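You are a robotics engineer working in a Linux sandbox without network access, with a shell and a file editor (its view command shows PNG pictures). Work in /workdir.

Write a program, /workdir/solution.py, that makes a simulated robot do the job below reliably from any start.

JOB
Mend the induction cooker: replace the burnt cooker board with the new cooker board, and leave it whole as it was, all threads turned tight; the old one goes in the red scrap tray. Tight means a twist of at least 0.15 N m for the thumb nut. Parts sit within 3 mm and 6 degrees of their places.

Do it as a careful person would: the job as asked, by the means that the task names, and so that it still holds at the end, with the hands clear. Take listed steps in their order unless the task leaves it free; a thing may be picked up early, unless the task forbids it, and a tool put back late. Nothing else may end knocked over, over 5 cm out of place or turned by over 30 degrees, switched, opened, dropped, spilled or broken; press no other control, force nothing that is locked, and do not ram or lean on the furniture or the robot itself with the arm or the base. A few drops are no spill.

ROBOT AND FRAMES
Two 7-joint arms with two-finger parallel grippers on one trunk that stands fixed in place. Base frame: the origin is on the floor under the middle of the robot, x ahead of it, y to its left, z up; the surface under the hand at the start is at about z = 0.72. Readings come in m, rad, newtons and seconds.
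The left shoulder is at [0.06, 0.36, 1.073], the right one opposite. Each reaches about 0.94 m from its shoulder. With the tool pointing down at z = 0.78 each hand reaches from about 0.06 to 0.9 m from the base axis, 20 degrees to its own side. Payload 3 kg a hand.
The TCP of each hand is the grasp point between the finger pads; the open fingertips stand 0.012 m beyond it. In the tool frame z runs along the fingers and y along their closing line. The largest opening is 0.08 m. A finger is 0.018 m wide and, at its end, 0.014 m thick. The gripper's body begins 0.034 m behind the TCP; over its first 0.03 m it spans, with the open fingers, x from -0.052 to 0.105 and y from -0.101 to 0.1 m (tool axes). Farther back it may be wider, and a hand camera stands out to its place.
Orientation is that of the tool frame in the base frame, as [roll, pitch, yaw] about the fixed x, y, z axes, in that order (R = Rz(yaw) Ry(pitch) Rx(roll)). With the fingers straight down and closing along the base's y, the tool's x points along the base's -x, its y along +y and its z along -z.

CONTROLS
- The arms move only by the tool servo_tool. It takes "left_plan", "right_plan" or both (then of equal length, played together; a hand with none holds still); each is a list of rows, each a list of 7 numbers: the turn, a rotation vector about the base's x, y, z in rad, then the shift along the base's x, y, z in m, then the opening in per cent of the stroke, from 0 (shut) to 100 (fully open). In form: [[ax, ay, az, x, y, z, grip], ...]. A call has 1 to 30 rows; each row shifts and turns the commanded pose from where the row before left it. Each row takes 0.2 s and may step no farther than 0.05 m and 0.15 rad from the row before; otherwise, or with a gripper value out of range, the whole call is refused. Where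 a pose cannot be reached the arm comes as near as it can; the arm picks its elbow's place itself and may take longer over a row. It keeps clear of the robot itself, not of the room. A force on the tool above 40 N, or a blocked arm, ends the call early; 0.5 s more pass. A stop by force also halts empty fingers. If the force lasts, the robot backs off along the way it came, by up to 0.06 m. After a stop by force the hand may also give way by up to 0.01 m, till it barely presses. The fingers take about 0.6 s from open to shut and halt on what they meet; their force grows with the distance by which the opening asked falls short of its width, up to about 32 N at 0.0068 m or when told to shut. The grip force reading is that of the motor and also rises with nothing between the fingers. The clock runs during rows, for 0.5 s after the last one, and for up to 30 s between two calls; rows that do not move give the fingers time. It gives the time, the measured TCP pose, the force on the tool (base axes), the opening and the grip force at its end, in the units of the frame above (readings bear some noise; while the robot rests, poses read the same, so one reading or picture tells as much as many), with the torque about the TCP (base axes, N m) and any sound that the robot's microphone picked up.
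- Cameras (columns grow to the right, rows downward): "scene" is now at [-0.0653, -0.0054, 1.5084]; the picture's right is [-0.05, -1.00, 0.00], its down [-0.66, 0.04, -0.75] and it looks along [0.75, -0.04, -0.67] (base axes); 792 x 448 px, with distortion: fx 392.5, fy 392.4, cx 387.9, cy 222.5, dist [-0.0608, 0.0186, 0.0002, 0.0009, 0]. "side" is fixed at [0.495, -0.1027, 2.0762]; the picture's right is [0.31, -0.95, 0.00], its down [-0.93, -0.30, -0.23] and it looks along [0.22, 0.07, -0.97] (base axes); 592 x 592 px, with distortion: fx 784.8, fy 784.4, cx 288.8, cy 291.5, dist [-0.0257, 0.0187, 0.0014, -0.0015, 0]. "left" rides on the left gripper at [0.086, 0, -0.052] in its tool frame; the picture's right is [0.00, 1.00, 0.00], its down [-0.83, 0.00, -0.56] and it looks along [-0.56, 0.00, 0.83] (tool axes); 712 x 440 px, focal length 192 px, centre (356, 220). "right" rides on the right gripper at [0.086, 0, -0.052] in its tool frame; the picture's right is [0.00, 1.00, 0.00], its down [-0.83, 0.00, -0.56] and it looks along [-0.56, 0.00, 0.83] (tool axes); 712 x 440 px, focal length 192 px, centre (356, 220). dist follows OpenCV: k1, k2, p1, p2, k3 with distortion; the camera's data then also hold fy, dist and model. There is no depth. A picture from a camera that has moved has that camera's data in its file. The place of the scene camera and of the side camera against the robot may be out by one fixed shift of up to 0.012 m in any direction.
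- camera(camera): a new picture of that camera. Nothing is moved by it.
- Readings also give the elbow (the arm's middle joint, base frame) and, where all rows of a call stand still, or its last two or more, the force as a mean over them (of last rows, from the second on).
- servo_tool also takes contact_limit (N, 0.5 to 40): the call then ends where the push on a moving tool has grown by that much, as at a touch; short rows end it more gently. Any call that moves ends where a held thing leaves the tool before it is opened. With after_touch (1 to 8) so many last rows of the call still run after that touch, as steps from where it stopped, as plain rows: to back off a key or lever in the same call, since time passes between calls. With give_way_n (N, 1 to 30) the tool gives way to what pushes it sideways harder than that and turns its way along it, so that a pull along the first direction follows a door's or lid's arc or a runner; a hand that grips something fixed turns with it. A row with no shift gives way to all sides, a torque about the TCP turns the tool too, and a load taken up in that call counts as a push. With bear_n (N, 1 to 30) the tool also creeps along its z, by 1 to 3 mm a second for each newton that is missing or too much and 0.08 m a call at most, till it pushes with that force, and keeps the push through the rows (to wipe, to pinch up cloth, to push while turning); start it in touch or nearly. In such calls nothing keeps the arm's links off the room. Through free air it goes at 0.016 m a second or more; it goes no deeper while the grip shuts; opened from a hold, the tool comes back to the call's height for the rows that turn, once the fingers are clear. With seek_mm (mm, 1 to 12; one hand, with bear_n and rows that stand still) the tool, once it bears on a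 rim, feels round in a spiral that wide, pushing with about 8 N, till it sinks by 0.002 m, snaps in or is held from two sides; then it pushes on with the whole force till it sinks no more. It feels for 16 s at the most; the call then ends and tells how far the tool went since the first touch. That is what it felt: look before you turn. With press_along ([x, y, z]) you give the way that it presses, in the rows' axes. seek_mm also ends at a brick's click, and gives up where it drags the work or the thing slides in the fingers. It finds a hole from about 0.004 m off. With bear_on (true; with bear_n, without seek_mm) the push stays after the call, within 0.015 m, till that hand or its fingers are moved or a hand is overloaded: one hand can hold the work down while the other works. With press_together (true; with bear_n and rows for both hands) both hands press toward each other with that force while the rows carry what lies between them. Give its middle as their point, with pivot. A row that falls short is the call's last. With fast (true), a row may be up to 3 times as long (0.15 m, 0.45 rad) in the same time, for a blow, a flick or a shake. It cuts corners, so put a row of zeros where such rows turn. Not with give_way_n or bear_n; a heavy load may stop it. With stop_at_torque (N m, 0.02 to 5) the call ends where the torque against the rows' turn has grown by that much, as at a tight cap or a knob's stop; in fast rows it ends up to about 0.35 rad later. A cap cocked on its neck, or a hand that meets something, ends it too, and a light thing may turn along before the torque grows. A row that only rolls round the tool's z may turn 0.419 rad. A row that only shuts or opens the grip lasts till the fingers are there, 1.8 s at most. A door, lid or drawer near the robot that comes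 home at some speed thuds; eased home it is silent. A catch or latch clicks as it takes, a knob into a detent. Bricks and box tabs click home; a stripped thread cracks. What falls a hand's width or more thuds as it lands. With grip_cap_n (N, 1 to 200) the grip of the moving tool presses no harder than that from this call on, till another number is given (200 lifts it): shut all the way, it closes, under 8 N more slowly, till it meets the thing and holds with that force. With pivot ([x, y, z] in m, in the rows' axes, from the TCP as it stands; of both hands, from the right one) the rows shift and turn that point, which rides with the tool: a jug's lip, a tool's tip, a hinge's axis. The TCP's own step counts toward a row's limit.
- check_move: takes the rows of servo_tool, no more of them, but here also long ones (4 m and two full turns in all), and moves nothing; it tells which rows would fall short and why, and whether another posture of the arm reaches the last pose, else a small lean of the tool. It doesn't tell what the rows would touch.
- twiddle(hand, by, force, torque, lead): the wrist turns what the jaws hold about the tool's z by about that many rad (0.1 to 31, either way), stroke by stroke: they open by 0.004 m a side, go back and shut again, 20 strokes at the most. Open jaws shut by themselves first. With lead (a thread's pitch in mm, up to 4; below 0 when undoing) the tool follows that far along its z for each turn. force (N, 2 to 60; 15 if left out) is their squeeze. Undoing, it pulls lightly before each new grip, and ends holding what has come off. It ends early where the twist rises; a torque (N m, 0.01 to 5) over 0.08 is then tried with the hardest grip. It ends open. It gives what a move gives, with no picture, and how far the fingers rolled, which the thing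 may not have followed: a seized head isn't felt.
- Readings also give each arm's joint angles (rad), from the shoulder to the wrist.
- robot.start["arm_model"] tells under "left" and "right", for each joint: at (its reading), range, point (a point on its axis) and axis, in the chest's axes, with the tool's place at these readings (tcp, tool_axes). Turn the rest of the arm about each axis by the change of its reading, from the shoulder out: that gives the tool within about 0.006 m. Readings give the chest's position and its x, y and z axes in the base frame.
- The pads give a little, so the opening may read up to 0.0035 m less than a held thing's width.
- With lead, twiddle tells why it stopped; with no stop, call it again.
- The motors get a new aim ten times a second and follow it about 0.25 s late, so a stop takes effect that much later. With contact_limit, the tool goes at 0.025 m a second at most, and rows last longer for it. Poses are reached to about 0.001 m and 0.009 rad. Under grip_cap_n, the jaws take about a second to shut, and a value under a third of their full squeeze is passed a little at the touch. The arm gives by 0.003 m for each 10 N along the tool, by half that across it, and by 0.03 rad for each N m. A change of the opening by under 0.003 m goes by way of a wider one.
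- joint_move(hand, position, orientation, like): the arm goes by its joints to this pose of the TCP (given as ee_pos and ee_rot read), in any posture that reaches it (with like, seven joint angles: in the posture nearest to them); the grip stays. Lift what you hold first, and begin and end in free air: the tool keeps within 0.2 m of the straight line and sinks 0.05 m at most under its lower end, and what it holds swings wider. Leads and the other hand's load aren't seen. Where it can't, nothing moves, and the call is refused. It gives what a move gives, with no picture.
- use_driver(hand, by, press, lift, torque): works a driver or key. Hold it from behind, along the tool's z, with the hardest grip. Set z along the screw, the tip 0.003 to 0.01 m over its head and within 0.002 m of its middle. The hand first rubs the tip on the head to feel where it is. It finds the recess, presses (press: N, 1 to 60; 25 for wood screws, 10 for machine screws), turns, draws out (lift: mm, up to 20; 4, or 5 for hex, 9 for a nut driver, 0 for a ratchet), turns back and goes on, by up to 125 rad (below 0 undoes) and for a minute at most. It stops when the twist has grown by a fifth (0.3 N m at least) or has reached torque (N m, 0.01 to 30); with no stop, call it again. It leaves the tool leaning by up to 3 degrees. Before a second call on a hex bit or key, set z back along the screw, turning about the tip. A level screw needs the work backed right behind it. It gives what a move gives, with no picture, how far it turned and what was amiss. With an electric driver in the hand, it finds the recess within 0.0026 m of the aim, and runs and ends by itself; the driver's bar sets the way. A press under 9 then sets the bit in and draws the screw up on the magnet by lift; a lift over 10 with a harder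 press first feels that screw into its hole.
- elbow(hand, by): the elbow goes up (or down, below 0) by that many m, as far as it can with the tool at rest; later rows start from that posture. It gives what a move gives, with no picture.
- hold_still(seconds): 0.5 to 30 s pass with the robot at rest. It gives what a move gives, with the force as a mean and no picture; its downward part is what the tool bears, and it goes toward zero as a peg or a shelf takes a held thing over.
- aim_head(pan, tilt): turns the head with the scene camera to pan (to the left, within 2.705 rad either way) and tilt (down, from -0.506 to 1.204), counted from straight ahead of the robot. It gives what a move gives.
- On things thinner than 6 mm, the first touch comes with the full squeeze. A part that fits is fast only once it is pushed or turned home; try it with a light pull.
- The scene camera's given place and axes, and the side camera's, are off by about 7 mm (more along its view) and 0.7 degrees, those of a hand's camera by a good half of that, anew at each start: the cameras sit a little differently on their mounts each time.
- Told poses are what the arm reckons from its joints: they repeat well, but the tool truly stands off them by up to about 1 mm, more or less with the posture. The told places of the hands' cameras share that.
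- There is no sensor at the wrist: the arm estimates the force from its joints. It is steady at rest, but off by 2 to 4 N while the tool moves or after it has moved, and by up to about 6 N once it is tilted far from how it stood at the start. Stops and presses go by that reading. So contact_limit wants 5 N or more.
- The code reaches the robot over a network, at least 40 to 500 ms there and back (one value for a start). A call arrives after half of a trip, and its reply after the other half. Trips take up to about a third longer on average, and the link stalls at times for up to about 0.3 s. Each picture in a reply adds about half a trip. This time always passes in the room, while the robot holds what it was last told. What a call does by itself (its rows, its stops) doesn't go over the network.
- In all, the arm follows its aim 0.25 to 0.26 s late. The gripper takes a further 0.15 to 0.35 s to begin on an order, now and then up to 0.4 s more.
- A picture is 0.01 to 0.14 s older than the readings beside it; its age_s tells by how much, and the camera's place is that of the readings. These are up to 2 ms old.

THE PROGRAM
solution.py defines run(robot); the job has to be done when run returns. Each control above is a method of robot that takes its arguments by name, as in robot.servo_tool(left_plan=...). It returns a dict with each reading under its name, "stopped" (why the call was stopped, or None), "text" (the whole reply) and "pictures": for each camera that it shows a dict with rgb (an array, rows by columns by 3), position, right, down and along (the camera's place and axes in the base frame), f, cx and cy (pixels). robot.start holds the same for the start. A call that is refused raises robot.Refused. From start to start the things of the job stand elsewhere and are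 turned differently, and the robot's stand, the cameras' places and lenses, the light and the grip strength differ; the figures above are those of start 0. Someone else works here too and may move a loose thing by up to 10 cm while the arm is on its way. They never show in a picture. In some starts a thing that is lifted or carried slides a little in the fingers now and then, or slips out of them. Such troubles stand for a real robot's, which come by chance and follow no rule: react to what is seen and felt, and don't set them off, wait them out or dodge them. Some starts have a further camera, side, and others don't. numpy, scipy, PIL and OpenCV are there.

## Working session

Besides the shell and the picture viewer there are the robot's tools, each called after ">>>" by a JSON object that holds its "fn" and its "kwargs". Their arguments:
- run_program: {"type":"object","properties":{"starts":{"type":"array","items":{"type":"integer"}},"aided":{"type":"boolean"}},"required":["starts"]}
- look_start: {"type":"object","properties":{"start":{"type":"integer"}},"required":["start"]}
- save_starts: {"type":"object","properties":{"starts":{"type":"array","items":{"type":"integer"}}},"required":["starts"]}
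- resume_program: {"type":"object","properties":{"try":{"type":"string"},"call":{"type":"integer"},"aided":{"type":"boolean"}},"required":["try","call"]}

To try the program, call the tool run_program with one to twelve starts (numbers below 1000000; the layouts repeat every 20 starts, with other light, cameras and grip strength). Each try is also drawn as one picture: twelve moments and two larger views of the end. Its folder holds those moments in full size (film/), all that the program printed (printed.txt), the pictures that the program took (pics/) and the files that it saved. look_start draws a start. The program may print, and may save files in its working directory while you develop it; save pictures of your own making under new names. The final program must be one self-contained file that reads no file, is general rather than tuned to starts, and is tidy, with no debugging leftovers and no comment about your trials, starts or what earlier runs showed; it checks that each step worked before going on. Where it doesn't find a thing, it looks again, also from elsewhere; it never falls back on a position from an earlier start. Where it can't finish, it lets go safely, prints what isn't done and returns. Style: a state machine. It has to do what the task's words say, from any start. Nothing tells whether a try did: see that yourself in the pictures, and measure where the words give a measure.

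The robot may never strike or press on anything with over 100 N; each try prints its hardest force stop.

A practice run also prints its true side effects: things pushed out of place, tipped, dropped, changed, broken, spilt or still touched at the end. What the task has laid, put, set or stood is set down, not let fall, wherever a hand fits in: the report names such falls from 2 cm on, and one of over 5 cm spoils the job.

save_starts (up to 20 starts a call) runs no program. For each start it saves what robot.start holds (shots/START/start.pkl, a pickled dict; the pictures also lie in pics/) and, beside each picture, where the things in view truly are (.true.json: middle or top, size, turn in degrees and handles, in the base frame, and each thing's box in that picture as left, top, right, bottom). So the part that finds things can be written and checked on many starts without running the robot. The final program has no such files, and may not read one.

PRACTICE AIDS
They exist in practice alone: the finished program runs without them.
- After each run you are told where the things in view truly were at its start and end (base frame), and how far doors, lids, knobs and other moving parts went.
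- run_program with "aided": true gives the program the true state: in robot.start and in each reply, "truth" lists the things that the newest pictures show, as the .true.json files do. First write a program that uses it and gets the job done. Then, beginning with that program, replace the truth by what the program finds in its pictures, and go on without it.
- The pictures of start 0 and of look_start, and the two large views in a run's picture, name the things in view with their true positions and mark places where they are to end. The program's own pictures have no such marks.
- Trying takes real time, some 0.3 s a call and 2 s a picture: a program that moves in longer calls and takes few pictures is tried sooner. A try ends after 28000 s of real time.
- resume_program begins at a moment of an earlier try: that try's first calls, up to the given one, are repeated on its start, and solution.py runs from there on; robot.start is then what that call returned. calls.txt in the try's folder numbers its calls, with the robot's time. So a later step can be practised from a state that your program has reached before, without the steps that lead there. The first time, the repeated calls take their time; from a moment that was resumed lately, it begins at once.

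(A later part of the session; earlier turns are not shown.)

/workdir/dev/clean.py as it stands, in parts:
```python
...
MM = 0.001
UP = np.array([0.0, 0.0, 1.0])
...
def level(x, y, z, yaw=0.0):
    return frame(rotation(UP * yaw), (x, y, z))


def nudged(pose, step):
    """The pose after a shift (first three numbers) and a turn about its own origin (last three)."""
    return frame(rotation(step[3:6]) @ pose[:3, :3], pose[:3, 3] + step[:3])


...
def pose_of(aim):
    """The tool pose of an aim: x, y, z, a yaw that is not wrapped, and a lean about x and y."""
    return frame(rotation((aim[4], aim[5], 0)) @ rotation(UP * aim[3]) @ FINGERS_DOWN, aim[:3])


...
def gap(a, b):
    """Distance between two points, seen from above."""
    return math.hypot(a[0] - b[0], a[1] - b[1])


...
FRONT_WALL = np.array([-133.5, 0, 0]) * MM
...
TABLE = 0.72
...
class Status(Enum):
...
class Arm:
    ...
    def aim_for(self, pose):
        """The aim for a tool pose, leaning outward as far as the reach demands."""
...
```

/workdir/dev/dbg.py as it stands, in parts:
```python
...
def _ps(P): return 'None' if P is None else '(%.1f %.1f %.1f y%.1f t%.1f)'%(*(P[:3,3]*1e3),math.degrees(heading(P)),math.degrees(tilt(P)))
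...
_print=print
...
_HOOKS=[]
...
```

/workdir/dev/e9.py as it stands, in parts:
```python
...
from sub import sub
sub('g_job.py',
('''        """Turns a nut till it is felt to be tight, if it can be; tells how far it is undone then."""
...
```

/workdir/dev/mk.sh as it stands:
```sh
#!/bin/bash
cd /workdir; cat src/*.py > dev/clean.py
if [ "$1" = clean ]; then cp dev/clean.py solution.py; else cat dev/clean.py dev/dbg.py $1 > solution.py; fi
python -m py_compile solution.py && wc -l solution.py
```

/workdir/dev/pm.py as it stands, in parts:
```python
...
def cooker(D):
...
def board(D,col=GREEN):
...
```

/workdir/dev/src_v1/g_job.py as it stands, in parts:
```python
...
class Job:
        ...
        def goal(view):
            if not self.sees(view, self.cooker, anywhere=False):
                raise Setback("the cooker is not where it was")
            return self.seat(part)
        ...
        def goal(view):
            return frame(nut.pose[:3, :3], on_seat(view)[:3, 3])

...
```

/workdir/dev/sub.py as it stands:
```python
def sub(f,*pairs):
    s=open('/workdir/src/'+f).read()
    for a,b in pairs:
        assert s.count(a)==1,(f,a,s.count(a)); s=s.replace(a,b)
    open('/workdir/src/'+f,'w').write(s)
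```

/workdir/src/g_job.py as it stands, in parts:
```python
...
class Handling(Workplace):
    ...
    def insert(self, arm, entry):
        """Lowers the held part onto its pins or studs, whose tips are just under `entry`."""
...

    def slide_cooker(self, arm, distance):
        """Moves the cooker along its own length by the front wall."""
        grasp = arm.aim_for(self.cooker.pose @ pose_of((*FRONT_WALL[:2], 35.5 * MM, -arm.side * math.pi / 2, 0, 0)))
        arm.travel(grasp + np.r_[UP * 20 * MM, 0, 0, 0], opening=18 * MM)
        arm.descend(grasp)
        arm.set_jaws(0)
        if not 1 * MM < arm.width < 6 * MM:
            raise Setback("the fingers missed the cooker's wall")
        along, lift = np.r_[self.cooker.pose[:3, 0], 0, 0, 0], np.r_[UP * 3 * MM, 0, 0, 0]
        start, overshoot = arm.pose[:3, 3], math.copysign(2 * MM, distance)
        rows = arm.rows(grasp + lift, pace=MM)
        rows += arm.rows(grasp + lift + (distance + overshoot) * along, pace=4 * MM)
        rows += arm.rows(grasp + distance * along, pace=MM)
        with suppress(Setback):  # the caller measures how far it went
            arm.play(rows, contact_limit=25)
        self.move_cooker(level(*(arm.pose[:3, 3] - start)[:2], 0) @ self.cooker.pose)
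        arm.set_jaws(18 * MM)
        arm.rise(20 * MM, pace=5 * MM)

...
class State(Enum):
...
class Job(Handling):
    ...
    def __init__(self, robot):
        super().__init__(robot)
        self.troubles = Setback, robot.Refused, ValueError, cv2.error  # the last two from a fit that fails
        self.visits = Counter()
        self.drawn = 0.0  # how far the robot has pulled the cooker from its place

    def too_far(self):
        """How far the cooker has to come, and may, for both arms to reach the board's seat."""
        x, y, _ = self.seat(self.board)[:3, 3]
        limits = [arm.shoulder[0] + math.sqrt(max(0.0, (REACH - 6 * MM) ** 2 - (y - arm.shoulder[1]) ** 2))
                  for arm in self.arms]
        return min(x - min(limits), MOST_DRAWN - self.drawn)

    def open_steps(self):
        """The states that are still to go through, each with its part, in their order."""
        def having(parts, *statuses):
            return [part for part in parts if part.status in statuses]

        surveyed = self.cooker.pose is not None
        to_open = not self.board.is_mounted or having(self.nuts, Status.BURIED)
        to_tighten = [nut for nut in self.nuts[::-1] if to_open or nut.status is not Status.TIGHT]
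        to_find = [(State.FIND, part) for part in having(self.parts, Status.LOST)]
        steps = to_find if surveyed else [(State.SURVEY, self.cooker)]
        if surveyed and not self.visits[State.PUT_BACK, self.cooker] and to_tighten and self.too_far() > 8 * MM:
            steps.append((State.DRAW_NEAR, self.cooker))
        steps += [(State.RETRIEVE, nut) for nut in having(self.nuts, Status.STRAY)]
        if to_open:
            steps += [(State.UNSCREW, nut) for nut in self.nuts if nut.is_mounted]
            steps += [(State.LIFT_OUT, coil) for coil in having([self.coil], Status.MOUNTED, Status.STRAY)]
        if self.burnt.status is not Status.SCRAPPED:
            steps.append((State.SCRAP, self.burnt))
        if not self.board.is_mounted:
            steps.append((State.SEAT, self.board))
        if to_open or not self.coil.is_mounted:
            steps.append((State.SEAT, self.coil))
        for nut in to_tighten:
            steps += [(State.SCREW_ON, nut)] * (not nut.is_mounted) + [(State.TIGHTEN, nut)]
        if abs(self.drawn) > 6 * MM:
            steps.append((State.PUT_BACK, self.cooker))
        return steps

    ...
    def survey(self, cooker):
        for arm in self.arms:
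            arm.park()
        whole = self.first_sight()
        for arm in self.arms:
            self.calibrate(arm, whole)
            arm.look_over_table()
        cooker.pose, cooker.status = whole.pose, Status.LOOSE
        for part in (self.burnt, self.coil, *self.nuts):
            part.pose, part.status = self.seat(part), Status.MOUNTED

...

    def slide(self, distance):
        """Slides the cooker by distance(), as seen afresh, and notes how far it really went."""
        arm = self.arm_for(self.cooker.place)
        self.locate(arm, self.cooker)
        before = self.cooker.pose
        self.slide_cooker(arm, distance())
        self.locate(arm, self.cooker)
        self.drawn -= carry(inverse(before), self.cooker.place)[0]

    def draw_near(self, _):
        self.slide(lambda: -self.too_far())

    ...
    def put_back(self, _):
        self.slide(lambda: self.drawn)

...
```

>>> {"fn": "run_program", "kwargs": {"starts": [332,333,334,335,336,337,338,339,340,341,342,343]}}

```text
start 332: the program ran to its end; ended at 1251 s after 695 calls; force stops 0; side effects: none; picture: runs/040_start332/film.png
truly, at the start (base frame, m): new cooker board middle [0.843, -0.235, 0.744], turned 178.0 degrees; heating coil middle [0.757, 0.01, 0.769], turned -90.0 degrees; thumb nut middle [0.808, -0.069, 0.772], turned -90.0 degrees; thumb nut middle [0.808, 0.089, 0.772], turned -90.0 degrees; thumb nut middle [0.663, 0.01, 0.772], turned -90.0 degrees; burnt cooker board middle [0.815, 0.01, 0.744], turned -90.0 degrees; scrap top [0.816, 0.292, 0.724], turned -106.0 degrees; red scrap tray middle [0.816, 0.292, 0.731], turned -106.0 degrees; spare board pad middle [0.861, -0.247, 0.725], turned -82.0 degrees; opened induction cooker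 middle [0.745, 0.01, 0.745], turned -90.0 degrees
truly, at the end (base frame, m): new cooker board middle [0.807, 0.009, 0.744], turned -91.0 degrees; heating coil middle [0.749, 0.01, 0.769], turned -91.0 degrees; thumb nut middle [0.799, -0.071, 0.772], turned -3.0 degrees; thumb nut middle [0.803, 0.087, 0.772], turned -6.0 degrees; thumb nut middle [0.656, 0.012, 0.772], turned -1.0 degrees; burnt cooker board middle [0.816, 0.291, 0.738], turned -106.0 degrees; scrap top [0.816, 0.292, 0.724], turned -106.0 degrees; red scrap tray middle [0.816, 0.292, 0.731], turned -106.0 degrees; spare board pad middle [0.861, -0.247, 0.725], turned -82.0 degrees
While trying to put the coil in its seat: the coil is not where it was
The cooker is mended.

start 333: the program ran to its end; ended at 1353 s after 686 calls; force stops 0; side effects: none; picture: runs/040_start333/film.png
truly, at the start (base frame, m): new cooker board middle [0.741, -0.287, 0.744], turned 51.0 degrees; heating coil middle [0.757, 0.01, 0.769], turned -90.0 degrees; thumb nut middle [0.808, -0.069, 0.772], turned -90.0 degrees; thumb nut middle [0.808, 0.089, 0.772], turned -90.0 degrees; thumb nut middle [0.663, 0.01, 0.772], turned -90.0 degrees; burnt cooker board middle [0.815, 0.01, 0.744], turned -90.0 degrees; scrap top [0.777, 0.264, 0.724], turned -97.0 degrees; opened induction cooker middle [0.745, 0.01, 0.745], turned -90.0 degrees; red scrap tray middle [0.777, 0.264, 0.731], turned -97.0 degrees; spare board pad middle [0.801, -0.244, 0.725], turned -87.0 degrees
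truly, at the end (base frame, m): new cooker board middle [0.814, 0.006, 0.744], turned -91.0 degrees; heating coil middle [0.757, 0.006, 0.769], turned -91.0 degrees; thumb nut middle [0.806, -0.073, 0.772], turned -1.0 degrees; thumb nut middle [0.808, 0.084, 0.772], turned -2.0 degrees; thumb nut middle [0.662, 0.007, 0.772], turned -3.0 degrees; burnt cooker board middle [0.776, 0.262, 0.738], turned -97.0 degrees; scrap top [0.777, 0.264, 0.724], turned -97.0 degrees; red scrap tray middle [0.777, 0.264, 0.731], turned -97.0 degrees; spare board pad middle [0.801, -0.244, 0.725], turned -87.0 degrees
The cooker is mended.

start 334: the program ran to its end; ended at 1289 s after 685 calls; force stops 0; side effects: none; picture: runs/040_start334/film.png
truly, at the start (base frame, m): new cooker board middle [0.841, -0.205, 0.744], turned -178.0 degrees; heating coil middle [0.757, 0.01, 0.769], turned -90.0 degrees; thumb nut middle [0.808, -0.069, 0.772], turned -90.0 degrees; thumb nut middle [0.808, 0.089, 0.772], turned -90.0 degrees; thumb nut middle [0.663, 0.01, 0.772], turned -90.0 degrees; burnt cooker board middle [0.815, 0.01, 0.744], turned -90.0 degrees; scrap top [0.842, 0.311, 0.724], turned -60.0 degrees; opened induction cooker middle [0.745, 0.01, 0.745], turned -90.0 degrees; red scrap tray middle [0.842, 0.311, 0.731], turned -60.0 degrees; spare board pad middle [0.777, -0.226, 0.725], turned -101.0 degrees
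truly, at the end (base frame, m): new cooker board middle [0.809, 0.006, 0.744], turned -91.0 degrees; heating coil middle [0.752, 0.006, 0.769], turned -91.0 degrees; thumb nut middle [0.801, -0.073, 0.772], turned -6.0 degrees; thumb nut middle [0.804, 0.085, 0.772], turned -7.0 degrees; thumb nut middle [0.657, 0.008, 0.772], turned 1.0 degrees; burnt cooker board middle [0.842, 0.311, 0.738], turned -60.0 degrees; scrap top [0.842, 0.311, 0.724], turned -60.0 degrees; spare board pad middle [0.777, -0.226, 0.725], turned -101.0 degrees; red scrap tray middle [0.842, 0.311, 0.731], turned -60.0 degrees
The cooker is mended.

start 335: the program ran to its end; ended at 1221 s after 710 calls; force stops 0; side effects: none; picture: runs/040_start335/film.png
truly, at the start (base frame, m): new cooker board middle [0.839, -0.23, 0.744], turned 76.0 degrees; heating coil middle [0.757, 0.01, 0.769], turned -90.0 degrees; thumb nut middle [0.808, -0.069, 0.772], turned -90.0 degrees; thumb nut middle [0.808, 0.089, 0.772], turned -90.0 degrees; thumb nut middle [0.663, 0.01, 0.772], turned -90.0 degrees; burnt cooker board middle [0.815, 0.01, 0.744], turned -90.0 degrees; scrap top [0.849, 0.287, 0.724], turned -100.0 degrees; opened induction cooker middle [0.745, 0.01, 0.745], turned -90.0 degrees
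truly, at the end (base frame, m): new cooker board middle [0.809, 0.005, 0.744], turned -91.0 degrees; heating coil middle [0.752, 0.006, 0.769], turned -91.0 degrees; thumb nut middle [0.801, -0.074, 0.772], turned -12.0 degrees; thumb nut middle [0.805, 0.083, 0.772], turned -3.0 degrees; thumb nut middle [0.658, 0.008, 0.772], turned 1.0 degrees; burnt cooker board middle [0.849, 0.286, 0.738], turned -100.0 degrees; scrap top [0.849, 0.287, 0.724], turned -100.0 degrees; red scrap tray middle [0.849, 0.287, 0.731], turned -100.0 degrees; spare board pad middle [0.866, -0.243, 0.725], turned -100.0 degrees
While trying to put the new board in its seat: stopped in row 8 (right hand): the held thing left the tool
The cooker is mended.

start 336: the program ran to its end; ended at 1206 s after 717 calls; force stops 0; side effects: none; picture: runs/040_start336/film.png
truly, at the start (base frame, m): new cooker board middle [0.724, -0.247, 0.743], turned 15.0 degrees; heating coil middle [0.757, 0.01, 0.769], turned -90.0 degrees; thumb nut middle [0.808, -0.069, 0.772], turned -90.0 degrees; thumb nut middle [0.808, 0.089, 0.772], turned -90.0 degrees; thumb nut middle [0.663, 0.01, 0.772], turned -90.0 degrees; burnt cooker board middle [0.815, 0.01, 0.744], turned -90.0 degrees; scrap top [0.777, 0.325, 0.724], turned -85.0 degrees; red scrap tray middle [0.777, 0.325, 0.731], turned -85.0 degrees; spare board pad middle [0.817, -0.24, 0.725], turned -120.0 degrees; opened induction cooker middle [0.745, 0.01, 0.745], turned -90.0 degrees
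truly, at the end (base frame, m): new cooker board middle [0.805, 0.011, 0.744], turned -89.0 degrees; heating coil middle [0.749, 0.01, 0.769], turned -89.0 degrees; thumb nut middle [0.8, -0.068, 0.772], turned -10.0 degrees; thumb nut middle [0.798, 0.09, 0.772], turned 1.0 degrees; thumb nut middle [0.654, 0.01, 0.772], turned -2.0 degrees; burnt cooker board middle [0.777, 0.325, 0.738], turned -85.0 degrees; scrap top [0.777, 0.325, 0.724], turned -85.0 degrees; red scrap tray middle [0.777, 0.325, 0.731], turned -85.0 degrees; spare board pad middle [0.817, -0.24, 0.725], turned -120.0 degrees
The cooker is mended.

start 337: the program ran to its end; ended at 1128 s after 679 calls; force stops 0; side effects: none; picture: runs/040_start337/film.png
truly, at the start (base frame, m): new cooker board middle [0.756, -0.291, 0.744], turned -4.0 degrees; heating coil middle [0.757, 0.01, 0.769], turned -90.0 degrees; thumb nut middle [0.808, -0.069, 0.772], turned -90.0 degrees; thumb nut middle [0.808, 0.089, 0.772], turned -90.0 degrees; thumb nut middle [0.663, 0.01, 0.772], turned -90.0 degrees; burnt cooker board middle [0.815, 0.01, 0.744], turned -90.0 degrees; scrap top [0.808, 0.322, 0.724], turned -84.0 degrees; spare board pad middle [0.818, -0.234, 0.725], turned -95.0 degrees; red scrap tray middle [0.808, 0.322, 0.731], turned -84.0 degrees; opened induction cooker middle [0.745, 0.01, 0.745], turned -90.0 degrees
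truly, at the end (base frame, m): new cooker board middle [0.81, 0.003, 0.744], turned -90.0 degrees; heating coil middle [0.753, 0.003, 0.769], turned -90.0 degrees; thumb nut middle [0.803, -0.076, 0.772], turned -2.0 degrees; thumb nut middle [0.804, 0.082, 0.772], turned 0.0 degrees; thumb nut middle [0.658, 0.004, 0.772], turned 2.0 degrees; burnt cooker board middle [0.808, 0.321, 0.738], turned -84.0 degrees; scrap top [0.808, 0.322, 0.724], turned -84.0 degrees; red scrap tray middle [0.808, 0.322, 0.731], turned -84.0 degrees; spare board pad middle [0.818, -0.234, 0.725], turned -95.0 degrees
The cooker is mended.

start 338: the program ran to its end; ended at 1163 s after 672 calls; force stops 0; side effects: none; picture: runs/040_start338/film.png
truly, at the start (base frame, m): new cooker board middle [0.798, -0.226, 0.744], turned 95.0 degrees; heating coil middle [0.757, 0.01, 0.769], turned -90.0 degrees; thumb nut middle [0.808, -0.069, 0.772], turned -90.0 degrees; thumb nut middle [0.808, 0.089, 0.772], turned -90.0 degrees; thumb nut middle [0.663, 0.01, 0.772], turned -90.0 degrees; burnt cooker board middle [0.815, 0.01, 0.744], turned -90.0 degrees; scrap top [0.763, 0.312, 0.724], turned -86.0 degrees; red scrap tray middle [0.763, 0.312, 0.731], turned -86.0 degrees; opened induction cooker middle [0.745, 0.01, 0.745], turned -90.0 degrees; spare board pad middle [0.829, -0.222, 0.725], turned -96.0 degrees
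truly, at the end (base frame, m): new cooker board middle [0.811, 0.011, 0.744], turned -89.0 degrees; heating coil middle [0.754, 0.01, 0.769], turned -89.0 degrees; thumb nut middle [0.806, -0.068, 0.772], turned -3.0 degrees; thumb nut middle [0.803, 0.09, 0.772], turned 7.0 degrees; thumb nut middle [0.66, 0.008, 0.772], turned -7.0 degrees; burnt cooker board middle [0.762, 0.311, 0.738], turned -86.0 degrees; scrap top [0.763, 0.312, 0.724], turned -86.0 degrees; red scrap tray middle [0.763, 0.312, 0.731], turned -86.0 degrees; spare board pad middle [0.829, -0.222, 0.725], turned -96.0 degrees
The cooker is mended.

start 339: the program ran to its end; ended at 1573 s after 873 calls; force stops 0; side effects: none; picture: runs/040_start339/film.png
truly, at the start (base frame, m): new cooker board middle [0.685, -0.194, 0.741], turned 86.0 degrees; heating coil middle [0.757, 0.01, 0.769], turned -90.0 degrees; thumb nut middle [0.808, -0.069, 0.772], turned -90.0 degrees; thumb nut middle [0.808, 0.089, 0.772], turned -90.0 degrees; thumb nut middle [0.663, 0.01, 0.772], turned -90.0 degrees; burnt cooker board middle [0.815, 0.01, 0.744], turned -90.0 degrees; scrap top [0.797, 0.314, 0.724], turned -100.0 degrees; opened induction cooker middle [0.745, 0.01, 0.745], turned -90.0 degrees; spare board pad middle [0.769, -0.229, 0.725], turned -92.0 degrees; red scrap tray middle [0.797, 0.314, 0.731], turned -100.0 degrees
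truly, at the end (base frame, m): new cooker board middle [0.809, 0.014, 0.744], turned -89.0 degrees; heating coil middle [0.753, 0.013, 0.769], turned -89.0 degrees; thumb nut middle [0.805, -0.065, 0.772], turned -3.0 degrees; thumb nut middle [0.801, 0.093, 0.772], turned 22.0 degrees; thumb nut middle [0.658, 0.011, 0.772], turned 1.0 degrees; burnt cooker board middle [0.796, 0.313, 0.738], turned -100.0 degrees; scrap top [0.797, 0.314, 0.724], turned -100.0 degrees; red scrap tray middle [0.797, 0.314, 0.731], turned -100.0 degrees; spare board pad middle [0.769, -0.229, 0.725], turned -92.0 degrees
While trying to put the coil in its seat: the coil is not where it was
While trying to set the left thumb nut on its thread: stopped in row 9 (left hand): the held thing left the tool
While trying to set the left thumb nut on its thread: stopped in row 13 (left hand): the held thing left the tool
The cooker is mended.

start 340: the program ran to its end; ended at 1127 s after 664 calls; force stops 0; side effects: none; picture: runs/040_start340/film.png
truly, at the start (base frame, m): new cooker board middle [0.811, -0.274, 0.744], turned -146.0 degrees; heating coil middle [0.757, 0.01, 0.769], turned -90.0 degrees; thumb nut middle [0.808, -0.069, 0.772], turned -90.0 degrees; thumb nut middle [0.808, 0.089, 0.772], turned -90.0 degrees; thumb nut middle [0.663, 0.01, 0.772], turned -90.0 degrees; burnt cooker board middle [0.815, 0.01, 0.744], turned -90.0 degrees; scrap top [0.836, 0.288, 0.724], turned -92.0 degrees; opened induction cooker middle [0.745, 0.01, 0.745], turned -90.0 degrees; spare board pad middle [0.838, -0.24, 0.725], turned -125.0 degrees
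truly, at the end (base frame, m): new cooker board middle [0.81, 0.007, 0.744], turned -90.0 degrees; heating coil middle [0.754, 0.007, 0.769], turned -90.0 degrees; thumb nut middle [0.805, -0.072, 0.772], turned 1.0 degrees; thumb nut middle [0.804, 0.086, 0.772], turned 2.0 degrees; thumb nut middle [0.659, 0.007, 0.772], turned -4.0 degrees; burnt cooker board middle [0.835, 0.287, 0.738], turned -92.0 degrees; scrap top [0.836, 0.288, 0.724], turned -92.0 degrees; red scrap tray middle [0.836, 0.288, 0.731], turned -92.0 degrees; spare board pad middle [0.838, -0.24, 0.725], turned -125.0 degrees
While trying to put the coil in its seat: the coil is not where it was
The cooker is mended.

start 341: the program ran to its end; ended at 1393 s after 754 calls; force stops 0; side effects: none; picture: runs/040_start341/film.png
truly, at the start (base frame, m): new cooker board middle [0.671, -0.246, 0.741], turned -165.0 degrees; heating coil middle [0.757, 0.01, 0.769], turned -90.0 degrees; thumb nut middle [0.808, -0.069, 0.772], turned -90.0 degrees; thumb nut middle [0.808, 0.089, 0.772], turned -90.0 degrees; thumb nut middle [0.663, 0.01, 0.772], turned -90.0 degrees; burnt cooker board middle [0.815, 0.01, 0.744], turned -90.0 degrees; scrap top [0.814, 0.326, 0.724], turned -59.0 degrees; spare board pad middle [0.771, -0.232, 0.725], turned -88.0 degrees; red scrap tray middle [0.814, 0.326, 0.731], turned -59.0 degrees; opened induction cooker middle [0.745, 0.01, 0.745], turned -90.0 degrees
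truly, at the end (base frame, m): new cooker board middle [0.812, 0.01, 0.744], turned -90.0 degrees; heating coil middle [0.755, 0.009, 0.769], turned -90.0 degrees; thumb nut middle [0.805, -0.069, 0.772], turned -11.0 degrees; thumb nut middle [0.807, 0.088, 0.772], turned -14.0 degrees; thumb nut middle [0.661, 0.011, 0.772], turned 1.0 degrees; burnt cooker board middle [0.813, 0.325, 0.738], turned -59.0 degrees; scrap top [0.814, 0.326, 0.724], turned -59.0 degrees; spare board pad middle [0.771, -0.232, 0.725], turned -88.0 degrees; red scrap tray middle [0.814, 0.326, 0.731], turned -59.0 degrees
While trying to put the burnt board in the tray: stopped in row 12 (left hand): the held thing left the tool
The cooker is mended.

start 342: the program ran to its end; ended at 1193 s after 680 calls; force stops 0; side effects: none; picture: runs/040_start342/film.png
truly, at the start (base frame, m): new cooker board middle [0.727, -0.207, 0.744], turned 62.0 degrees; heating coil middle [0.757, 0.01, 0.769], turned -90.0 degrees; thumb nut middle [0.808, -0.069, 0.772], turned -90.0 degrees; thumb nut middle [0.808, 0.089, 0.772], turned -90.0 degrees; thumb nut middle [0.663, 0.01, 0.772], turned -90.0 degrees; burnt cooker board middle [0.815, 0.01, 0.744], turned -90.0 degrees; scrap top [0.832, 0.306, 0.724], turned -113.0 degrees; spare board pad middle [0.783, -0.253, 0.725], turned -92.0 degrees; opened induction cooker middle [0.745, 0.01, 0.745], turned -90.0 degrees; red scrap tray middle [0.832, 0.306, 0.731], turned -113.0 degrees
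truly, at the end (base frame, m): new cooker board middle [0.809, 0.005, 0.744], turned -91.0 degrees; heating coil middle [0.753, 0.006, 0.769], turned -91.0 degrees; thumb nut middle [0.802, -0.073, 0.772], turned -8.0 degrees; thumb nut middle [0.805, 0.084, 0.772], turned 1.0 degrees; thumb nut middle [0.658, 0.008, 0.772], turned -2.0 degrees; burnt cooker board middle [0.833, 0.306, 0.738], turned 67.0 degrees; scrap top [0.832, 0.306, 0.724], turned -113.0 degrees; spare board pad middle [0.783, -0.253, 0.725], turned -92.0 degrees; red scrap tray middle [0.832, 0.306, 0.731], turned -113.0 degrees
The cooker is mended.

start 343: the program ran to its end; ended at 1182 s after 696 calls; force stops 0; side effects: none; picture: runs/040_start343/film.png
truly, at the start (base frame, m): new cooker board middle [0.741, -0.214, 0.744], turned 75.0 degrees; heating coil middle [0.757, 0.01, 0.769], turned -90.0 degrees; thumb nut middle [0.808, -0.069, 0.772], turned -90.0 degrees; thumb nut middle [0.808, 0.089, 0.772], turned -90.0 degrees; thumb nut middle [0.663, 0.01, 0.772], turned -90.0 degrees; burnt cooker board middle [0.815, 0.01, 0.744], turned -90.0 degrees; scrap top [0.779, 0.312, 0.724], turned -84.0 degrees; spare board pad middle [0.798, -0.228, 0.725], turned -72.0 degrees; opened induction cooker middle [0.745, 0.01, 0.745], turned -90.0 degrees; red scrap tray middle [0.779, 0.312, 0.731], turned -84.0 degrees
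truly, at the end (base frame, m): new cooker board middle [0.811, 0.007, 0.744], turned -89.0 degrees; heating coil middle [0.754, 0.007, 0.769], turned -90.0 degrees; thumb nut middle [0.805, -0.072, 0.772], turned -1.0 degrees; thumb nut middle [0.804, 0.086, 0.772], turned 0.0 degrees; thumb nut middle [0.66, 0.006, 0.772], turned -1.0 degrees; burnt cooker board middle [0.778, 0.311, 0.738], turned -84.0 degrees; scrap top [0.779, 0.312, 0.724], turned -84.0 degrees; red scrap tray middle [0.779, 0.312, 0.731], turned -84.0 degrees; spare board pad middle [0.798, -0.228, 0.725], turned -72.0 degrees
The cooker is mended.
```

```bash
cd /workdir && python - <<'EOF'
import cv2,glob,numpy as np
t=[]
for s in range(332,344):
    f=sorted(glob.glob(f'runs/040_start{s}/pics/*_*.png'),key=lambda f:int(f.split('/')[-1].split('_')[0]))[-1]
    a=cv2.imread(f)[0:370,100:612]; a=cv2.resize(a,None,fx=.85,fy=.85); cv2.putText(a,str(s),(5,20),0,.7,(0,255,255),2); t.append(a)
cv2.imwrite('/tmp/v.png',np.vstack([np.hstack(t[i:i+4]) for i in (0,4,8)]))
EOF
```

```text
(no output)
```

View /tmp/v.png

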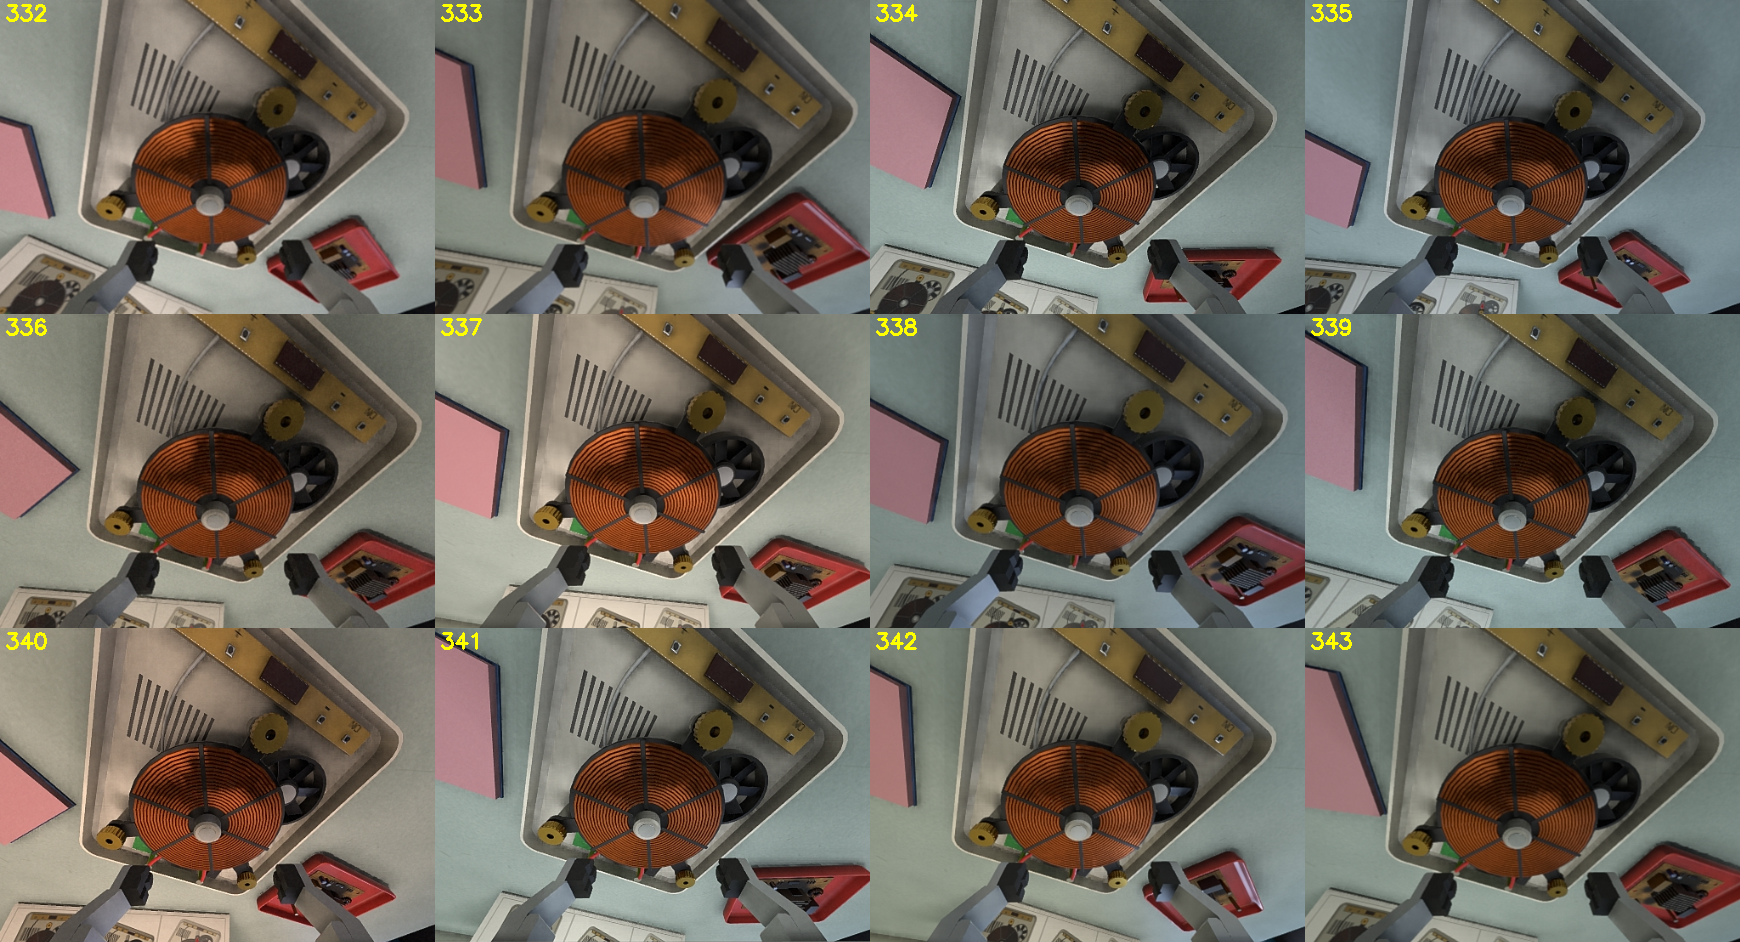

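```bash
cd /workdir && cp -r src dev/src_040 && python - <<'EOF'
import sys; sys.path.insert(0,'dev')
from sub import sub
sub('g_job.py',
('''    def slide_cooker(self, arm, distance):
        """Moves the cooker along its own length by the front wall."""
        grasp = arm.aim_for(self.cooker.pose @ pose_of((*FRONT_WALL[:2], 35.5 * MM, -arm.side * math.pi / 2, 0, 0)))
''','''    def slide_cooker(self, arm, goal):
        """Moves the cooker to the goal by its front wall."""
        hold = pose_of((*FRONT_WALL[:2], 35.5 * MM, -arm.side * math.pi / 2, 0, 0))
        grasp, end = arm.aim_for(self.cooker.pose @ hold), arm.aim_for(goal @ hold)
        end[2] = grasp[2]
'''),
('''        along, lift = np.r_[self.cooker.pose[:3, 0], 0, 0, 0], np.r_[UP * 3 * MM, 0, 0, 0]
        start, overshoot = arm.pose[:3, 3], math.copysign(2 * MM, distance)
        rows = arm.rows(grasp + lift, pace=MM)
        rows += arm.rows(grasp + lift + (distance + overshoot) * along, pace=4 * MM)
        rows += arm.rows(grasp + distance * along, pace=MM)
''','''        start, lift = arm.pose[:3, 3], np.r_[UP * 3 * MM, 0, 0, 0]
        overshoot = np.r_[(end - grasp)[:3] * 2 * MM / max(gap(end, grasp), 2 * MM), 0, 0, 0]
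        rows = arm.rows(grasp + lift, pace=MM) + arm.rows(end + lift + overshoot, pace=4 * MM, turn=0.02)
        rows += arm.rows(end, pace=MM)
'''),
('''        self.drawn = 0.0  # how far the robot has pulled the cooker from its place
''','''        self.home = None  # the cooker's pose at the survey
        self.drawn = 0.0  # how far the robot has pulled it from there
'''),
('''    def open_steps(self):
''','''    def proper_pose(self):
        """Where the cooker is to end: at home, unless someone else has moved it."""
        undrawn = self.cooker.pose @ level(self.drawn, 0, 0)
        return self.home if gap(undrawn[:3, 3], self.home[:3, 3]) < 0.04 else undrawn

    def open_steps(self):
'''),
('''        if abs(self.drawn) > 6 * MM:
            steps.append((State.PUT_BACK, self.cooker))
''','''        leeway = (2 + 2 * self.visits[State.PUT_BACK, self.cooker]) * MM
        if surveyed and gap(self.proper_pose()[:3, 3], self.cooker.place) > leeway:
            steps.append((State.PUT_BACK, self.cooker))
'''),
('''        cooker.pose, cooker.status = whole.pose, Status.LOOSE
''','''        self.home, cooker.pose, cooker.status = whole.pose, whole.pose, Status.LOOSE
'''),
('''    def slide(self, distance):
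        """Slides the cooker by distance(), as seen afresh, and notes how far it really went."""
''','''    def slide(self, goal):
        """Slides the cooker to goal(), reckoned after a fresh look, and notes how far it really went."""
'''),
("self.slide_cooker(arm, distance())","self.slide_cooker(arm, goal())"),
("self.slide(lambda: -self.too_far())","self.slide(lambda: self.cooker.pose @ level(-self.too_far(), 0, 0))"),
("self.slide(lambda: self.drawn)","self.slide(self.proper_pose)"))
EOF
cat > dev/putback.py <<'EOF'
def _pb(j):
    sv=j.survey; dn=j.draw_near
    def draw(c):
        dn(c)
        k=int(abs(j.arms[0].robot.start['left_ee_pos'][0])*1e4)%4
        sx,sy,sa=[(1,1,1),(1,-1,1),(-1,1,-1),(1,-1,-1)][k]
        j.home=nudged(j.home,(0.005*sx,0.006*sy,0,0,0,0.025*sa)); _print('home',_ps(j.home))
        j.burnt.status=Status.SCRAPPED; j.board.status=Status.MOUNTED; j.board.pose=j.burnt.pose; j.tray.status=Status.LOOSE; j.tray.pose=level(0.8,0.4,TABLE)
        for n in j.nuts: n.status=Status.TIGHT
    def survey(c):
        sv(c); j.board.status=Status.LOOSE; j.board.pose=level(0.8,-0.4,TABLE); j.tray.status=Status.LOOSE; j.tray.pose=level(0.8,0.4,TABLE)
    pb=j.put_back
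    def put(c):
        pb(c); _print('after',_ps(j.cooker.pose))
    j.draw_near=draw; j.survey=survey; j.put_back=put
_HOOKS.append(_pb)
EOF
dev/mk.sh dev/putback.py
```

```text
1822 solution.py
```

>>> {"fn": "run_program", "kwargs": {"starts": [200,201,202,203,207,209], "aided": true}}

```text
start 200: the program ran to its end; ended at 91 s after 57 calls; force stops 0; side effects: none; picture: runs/041_start200/film.png
truly, at the start (base frame, m): new cooker board middle [0.811, -0.274, 0.744], turned -146.0 degrees; heating coil middle [0.757, 0.01, 0.769], turned -90.0 degrees; thumb nut middle [0.808, -0.069, 0.772], turned -90.0 degrees; thumb nut middle [0.808, 0.089, 0.772], turned -90.0 degrees; thumb nut middle [0.663, 0.01, 0.772], turned -90.0 degrees; burnt cooker board middle [0.815, 0.01, 0.744], turned -90.0 degrees; scrap top [0.836, 0.288, 0.724], turned -92.0 degrees; opened induction cooker middle [0.745, 0.01, 0.745], turned -90.0 degrees; spare board pad middle [0.838, -0.24, 0.725], turned -125.0 degrees; red scrap tray middle [0.836, 0.288, 0.731], turned -92.0 degrees
truly, at the end (base frame, m): new cooker board middle [0.811, -0.274, 0.744], turned -146.0 degrees; heating coil middle [0.754, 0.017, 0.769], turned -91.0 degrees; thumb nut middle [0.803, -0.063, 0.772], turned -91.0 degrees; thumb nut middle [0.807, 0.094, 0.772], turned -91.0 degrees; thumb nut middle [0.66, 0.019, 0.772], turned -91.0 degrees; burnt cooker board middle [0.811, 0.016, 0.744], turned -91.0 degrees; scrap top [0.836, 0.288, 0.724], turned -92.0 degrees; red scrap tray middle [0.836, 0.288, 0.731], turned -92.0 degrees; spare board pad middle [0.838, -0.24, 0.725], turned -125.0 degrees
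home (740.1 16.2 720.0 y-1.6 t0.0)
after (740.4 17.6 719.9 y-1.3 t0.0)
The cooker is mended. [t=91 #56]

start 201: the program ran to its end; ended at 107 s after 53 calls; force stops 0; side effects: none; picture: runs/041_start201/film.png
truly, at the start (base frame, m): new cooker board middle [0.671, -0.246, 0.741], turned -165.0 degrees; heating coil middle [0.757, 0.01, 0.769], turned -90.0 degrees; thumb nut middle [0.808, -0.069, 0.772], turned -90.0 degrees; thumb nut middle [0.808, 0.089, 0.772], turned -90.0 degrees; thumb nut middle [0.663, 0.01, 0.772], turned -90.0 degrees; burnt cooker board middle [0.815, 0.01, 0.744], turned -90.0 degrees; scrap top [0.814, 0.326, 0.724], turned -59.0 degrees; spare board pad middle [0.771, -0.232, 0.725], turned -88.0 degrees; opened induction cooker middle [0.745, 0.01, 0.745], turned -90.0 degrees; red scrap tray middle [0.814, 0.326, 0.731], turned -59.0 degrees
truly, at the end (base frame, m): new cooker board middle [0.671, -0.246, 0.741], turned -165.0 degrees; heating coil middle [0.763, 0.014, 0.769], turned -89.0 degrees; thumb nut middle [0.816, -0.064, 0.772], turned -89.0 degrees; thumb nut middle [0.813, 0.094, 0.772], turned -89.0 degrees; thumb nut middle [0.669, 0.012, 0.772], turned -89.0 degrees; burnt cooker board middle [0.821, 0.015, 0.744], turned -89.0 degrees; scrap top [0.814, 0.326, 0.724], turned -59.0 degrees; spare board pad middle [0.771, -0.232, 0.725], turned -88.0 degrees; red scrap tray middle [0.814, 0.326, 0.731], turned -59.0 degrees
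home (750.5 16.2 720.0 y1.4 t0.0)
after (751.8 14.6 720.1 y0.9 t0.0)
The cooker is mended. [t=106 #52]

start 202: the program ran to its end; ended at 108 s after 64 calls; force stops 0; side effects: none; picture: runs/041_start202/film.png
truly, at the start (base frame, m): new cooker board middle [0.727, -0.207, 0.744], turned 62.0 degrees; heating coil middle [0.757, 0.01, 0.769], turned -90.0 degrees; thumb nut middle [0.808, -0.069, 0.772], turned -90.0 degrees; thumb nut middle [0.808, 0.089, 0.772], turned -90.0 degrees; thumb nut middle [0.663, 0.01, 0.772], turned -90.0 degrees; burnt cooker board middle [0.815, 0.01, 0.744], turned -90.0 degrees; scrap top [0.832, 0.306, 0.724], turned -113.0 degrees; spare board pad middle [0.783, -0.253, 0.725], turned -92.0 degrees; red scrap tray middle [0.832, 0.306, 0.731], turned -113.0 degrees; opened induction cooker middle [0.745, 0.01, 0.745], turned -90.0 degrees
truly, at the end (base frame, m): new cooker board middle [0.727, -0.207, 0.744], turned 62.0 degrees; heating coil middle [0.76, 0.006, 0.769], turned -91.0 degrees; thumb nut middle [0.81, -0.073, 0.772], turned -91.0 degrees; thumb nut middle [0.812, 0.085, 0.772], turned -91.0 degrees; thumb nut middle [0.665, 0.008, 0.772], turned -91.0 degrees; burnt cooker board middle [0.817, 0.006, 0.744], turned -91.0 degrees; scrap top [0.832, 0.306, 0.724], turned -113.0 degrees; spare board pad middle [0.783, -0.253, 0.725], turned -92.0 degrees; red scrap tray middle [0.832, 0.306, 0.731], turned -113.0 degrees
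home (750.1 4.1 720.0 y-1.4 t0.0)
after (747.4 7.2 719.7 y-1.1 t0.0)
after (746.7 6.6 719.9 y-0.8 t0.0)
The cooker is mended. [t=108 #63]

start 203: the program ran to its end; ended at 96 s after 54 calls; force stops 0; side effects: none; picture: runs/041_start203/film.png
truly, at the start (base frame, m): new cooker board middle [0.741, -0.214, 0.744], turned 75.0 degrees; heating coil middle [0.757, 0.01, 0.769], turned -90.0 degrees; thumb nut middle [0.808, -0.069, 0.772], turned -90.0 degrees; thumb nut middle [0.808, 0.089, 0.772], turned -90.0 degrees; thumb nut middle [0.663, 0.01, 0.772], turned -90.0 degrees; burnt cooker board middle [0.815, 0.01, 0.744], turned -90.0 degrees; scrap top [0.779, 0.312, 0.724], turned -84.0 degrees; opened induction cooker middle [0.745, 0.01, 0.745], turned -90.0 degrees; red scrap tray middle [0.779, 0.312, 0.731], turned -84.0 degrees; spare board pad middle [0.798, -0.228, 0.725], turned -72.0 degrees
truly, at the end (base frame, m): new cooker board middle [0.741, -0.214, 0.744], turned 75.0 degrees; heating coil middle [0.764, 0.005, 0.769], turned -91.0 degrees; thumb nut middle [0.813, -0.074, 0.772], turned -91.0 degrees; thumb nut middle [0.816, 0.083, 0.772], turned -91.0 degrees; thumb nut middle [0.669, 0.007, 0.772], turned -91.0 degrees; burnt cooker board middle [0.821, 0.005, 0.744], turned -91.0 degrees; scrap top [0.779, 0.312, 0.724], turned -84.0 degrees; red scrap tray middle [0.779, 0.312, 0.731], turned -84.0 degrees; spare board pad middle [0.798, -0.228, 0.725], turned -72.0 degrees
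home (749.2 4.7 720.0 y-1.4 t0.0)
after (750.7 5.5 720.1 y-1.0 t0.0)
The cooker is mended. [t=96 #53]

start 207: the program ran to its end; ended at 109 s after 55 calls; force stops 0; side effects: none; picture: runs/041_start207/film.png
truly, at the start (base frame, m): new cooker board middle [0.798, -0.409, 0.743], turned 52.0 degrees; heating coil middle [0.757, -0.09, 0.769], turned -90.0 degrees; thumb nut middle [0.808, -0.169, 0.772], turned -90.0 degrees; thumb nut middle [0.808, -0.011, 0.772], turned -90.0 degrees; thumb nut middle [0.663, -0.09, 0.772], turned -90.0 degrees; burnt cooker board middle [0.815, -0.09, 0.744], turned -90.0 degrees; scrap top [0.764, 0.21, 0.724], turned -55.0 degrees; red scrap tray middle [0.764, 0.21, 0.731], turned -55.0 degrees; opened induction cooker middle [0.745, -0.09, 0.745], turned -90.0 degrees; spare board pad middle [0.844, -0.335, 0.725], turned -110.0 degrees
truly, at the end (base frame, m): new cooker board middle [0.798, -0.409, 0.743], turned 52.0 degrees; heating coil middle [0.751, -0.084, 0.769], turned -91.0 degrees; thumb nut middle [0.8, -0.164, 0.772], turned -91.0 degrees; thumb nut middle [0.804, -0.006, 0.772], turned -91.0 degrees; thumb nut middle [0.657, -0.082, 0.772], turned -91.0 degrees; burnt cooker board middle [0.808, -0.085, 0.744], turned -91.0 degrees; scrap top [0.764, 0.21, 0.724], turned -55.0 degrees; red scrap tray middle [0.764, 0.21, 0.731], turned -55.0 degrees; spare board pad middle [0.844, -0.335, 0.725], turned -110.0 degrees; opened induction cooker middle [0.739, -0.084, 0.745], turned -91.0 degrees
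home (740.2 -83.4 720.0 y-1.4 t0.0)
after (737.0 -83.4 719.5 y-1.5 t0.0)
The cooker is mended. [t=109 #54]

start 209: the program ran to its end; ended at 92 s after 54 calls; force stops 0; side effects: none; picture: runs/041_start209/film.png
truly, at the start (base frame, m): new cooker board middle [0.798, -0.339, 0.744], turned -71.0 degrees; heating coil middle [0.757, 0.01, 0.769], turned -90.0 degrees; thumb nut middle [0.808, -0.069, 0.772], turned -90.0 degrees; thumb nut middle [0.808, 0.089, 0.772], turned -90.0 degrees; thumb nut middle [0.663, 0.01, 0.772], turned -90.0 degrees; burnt cooker board middle [0.815, 0.01, 0.744], turned -90.0 degrees; scrap top [0.794, 0.282, 0.724], turned -113.0 degrees; opened induction cooker middle [0.745, 0.01, 0.745], turned -90.0 degrees; spare board pad middle [0.792, -0.256, 0.725], turned -113.0 degrees; red scrap tray middle [0.794, 0.282, 0.731], turned -113.0 degrees
truly, at the end (base frame, m): new cooker board middle [0.798, -0.339, 0.744], turned -71.0 degrees; heating coil middle [0.761, 0.006, 0.769], turned -91.0 degrees; thumb nut middle [0.81, -0.074, 0.772], turned -91.0 degrees; thumb nut middle [0.813, 0.084, 0.772], turned -91.0 degrees; thumb nut middle [0.666, 0.008, 0.772], turned -91.0 degrees; burnt cooker board middle [0.818, 0.005, 0.744], turned -91.0 degrees; scrap top [0.794, 0.282, 0.724], turned -113.0 degrees; red scrap tray middle [0.794, 0.282, 0.731], turned -113.0 degrees; spare board pad middle [0.792, -0.256, 0.725], turned -113.0 degrees
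home (749.9 3.7 720.0 y-1.4 t0.0)
after (749.5 5.3 719.9 y-1.0 t0.0)
The cooker is mended. [t=92 #53]
```

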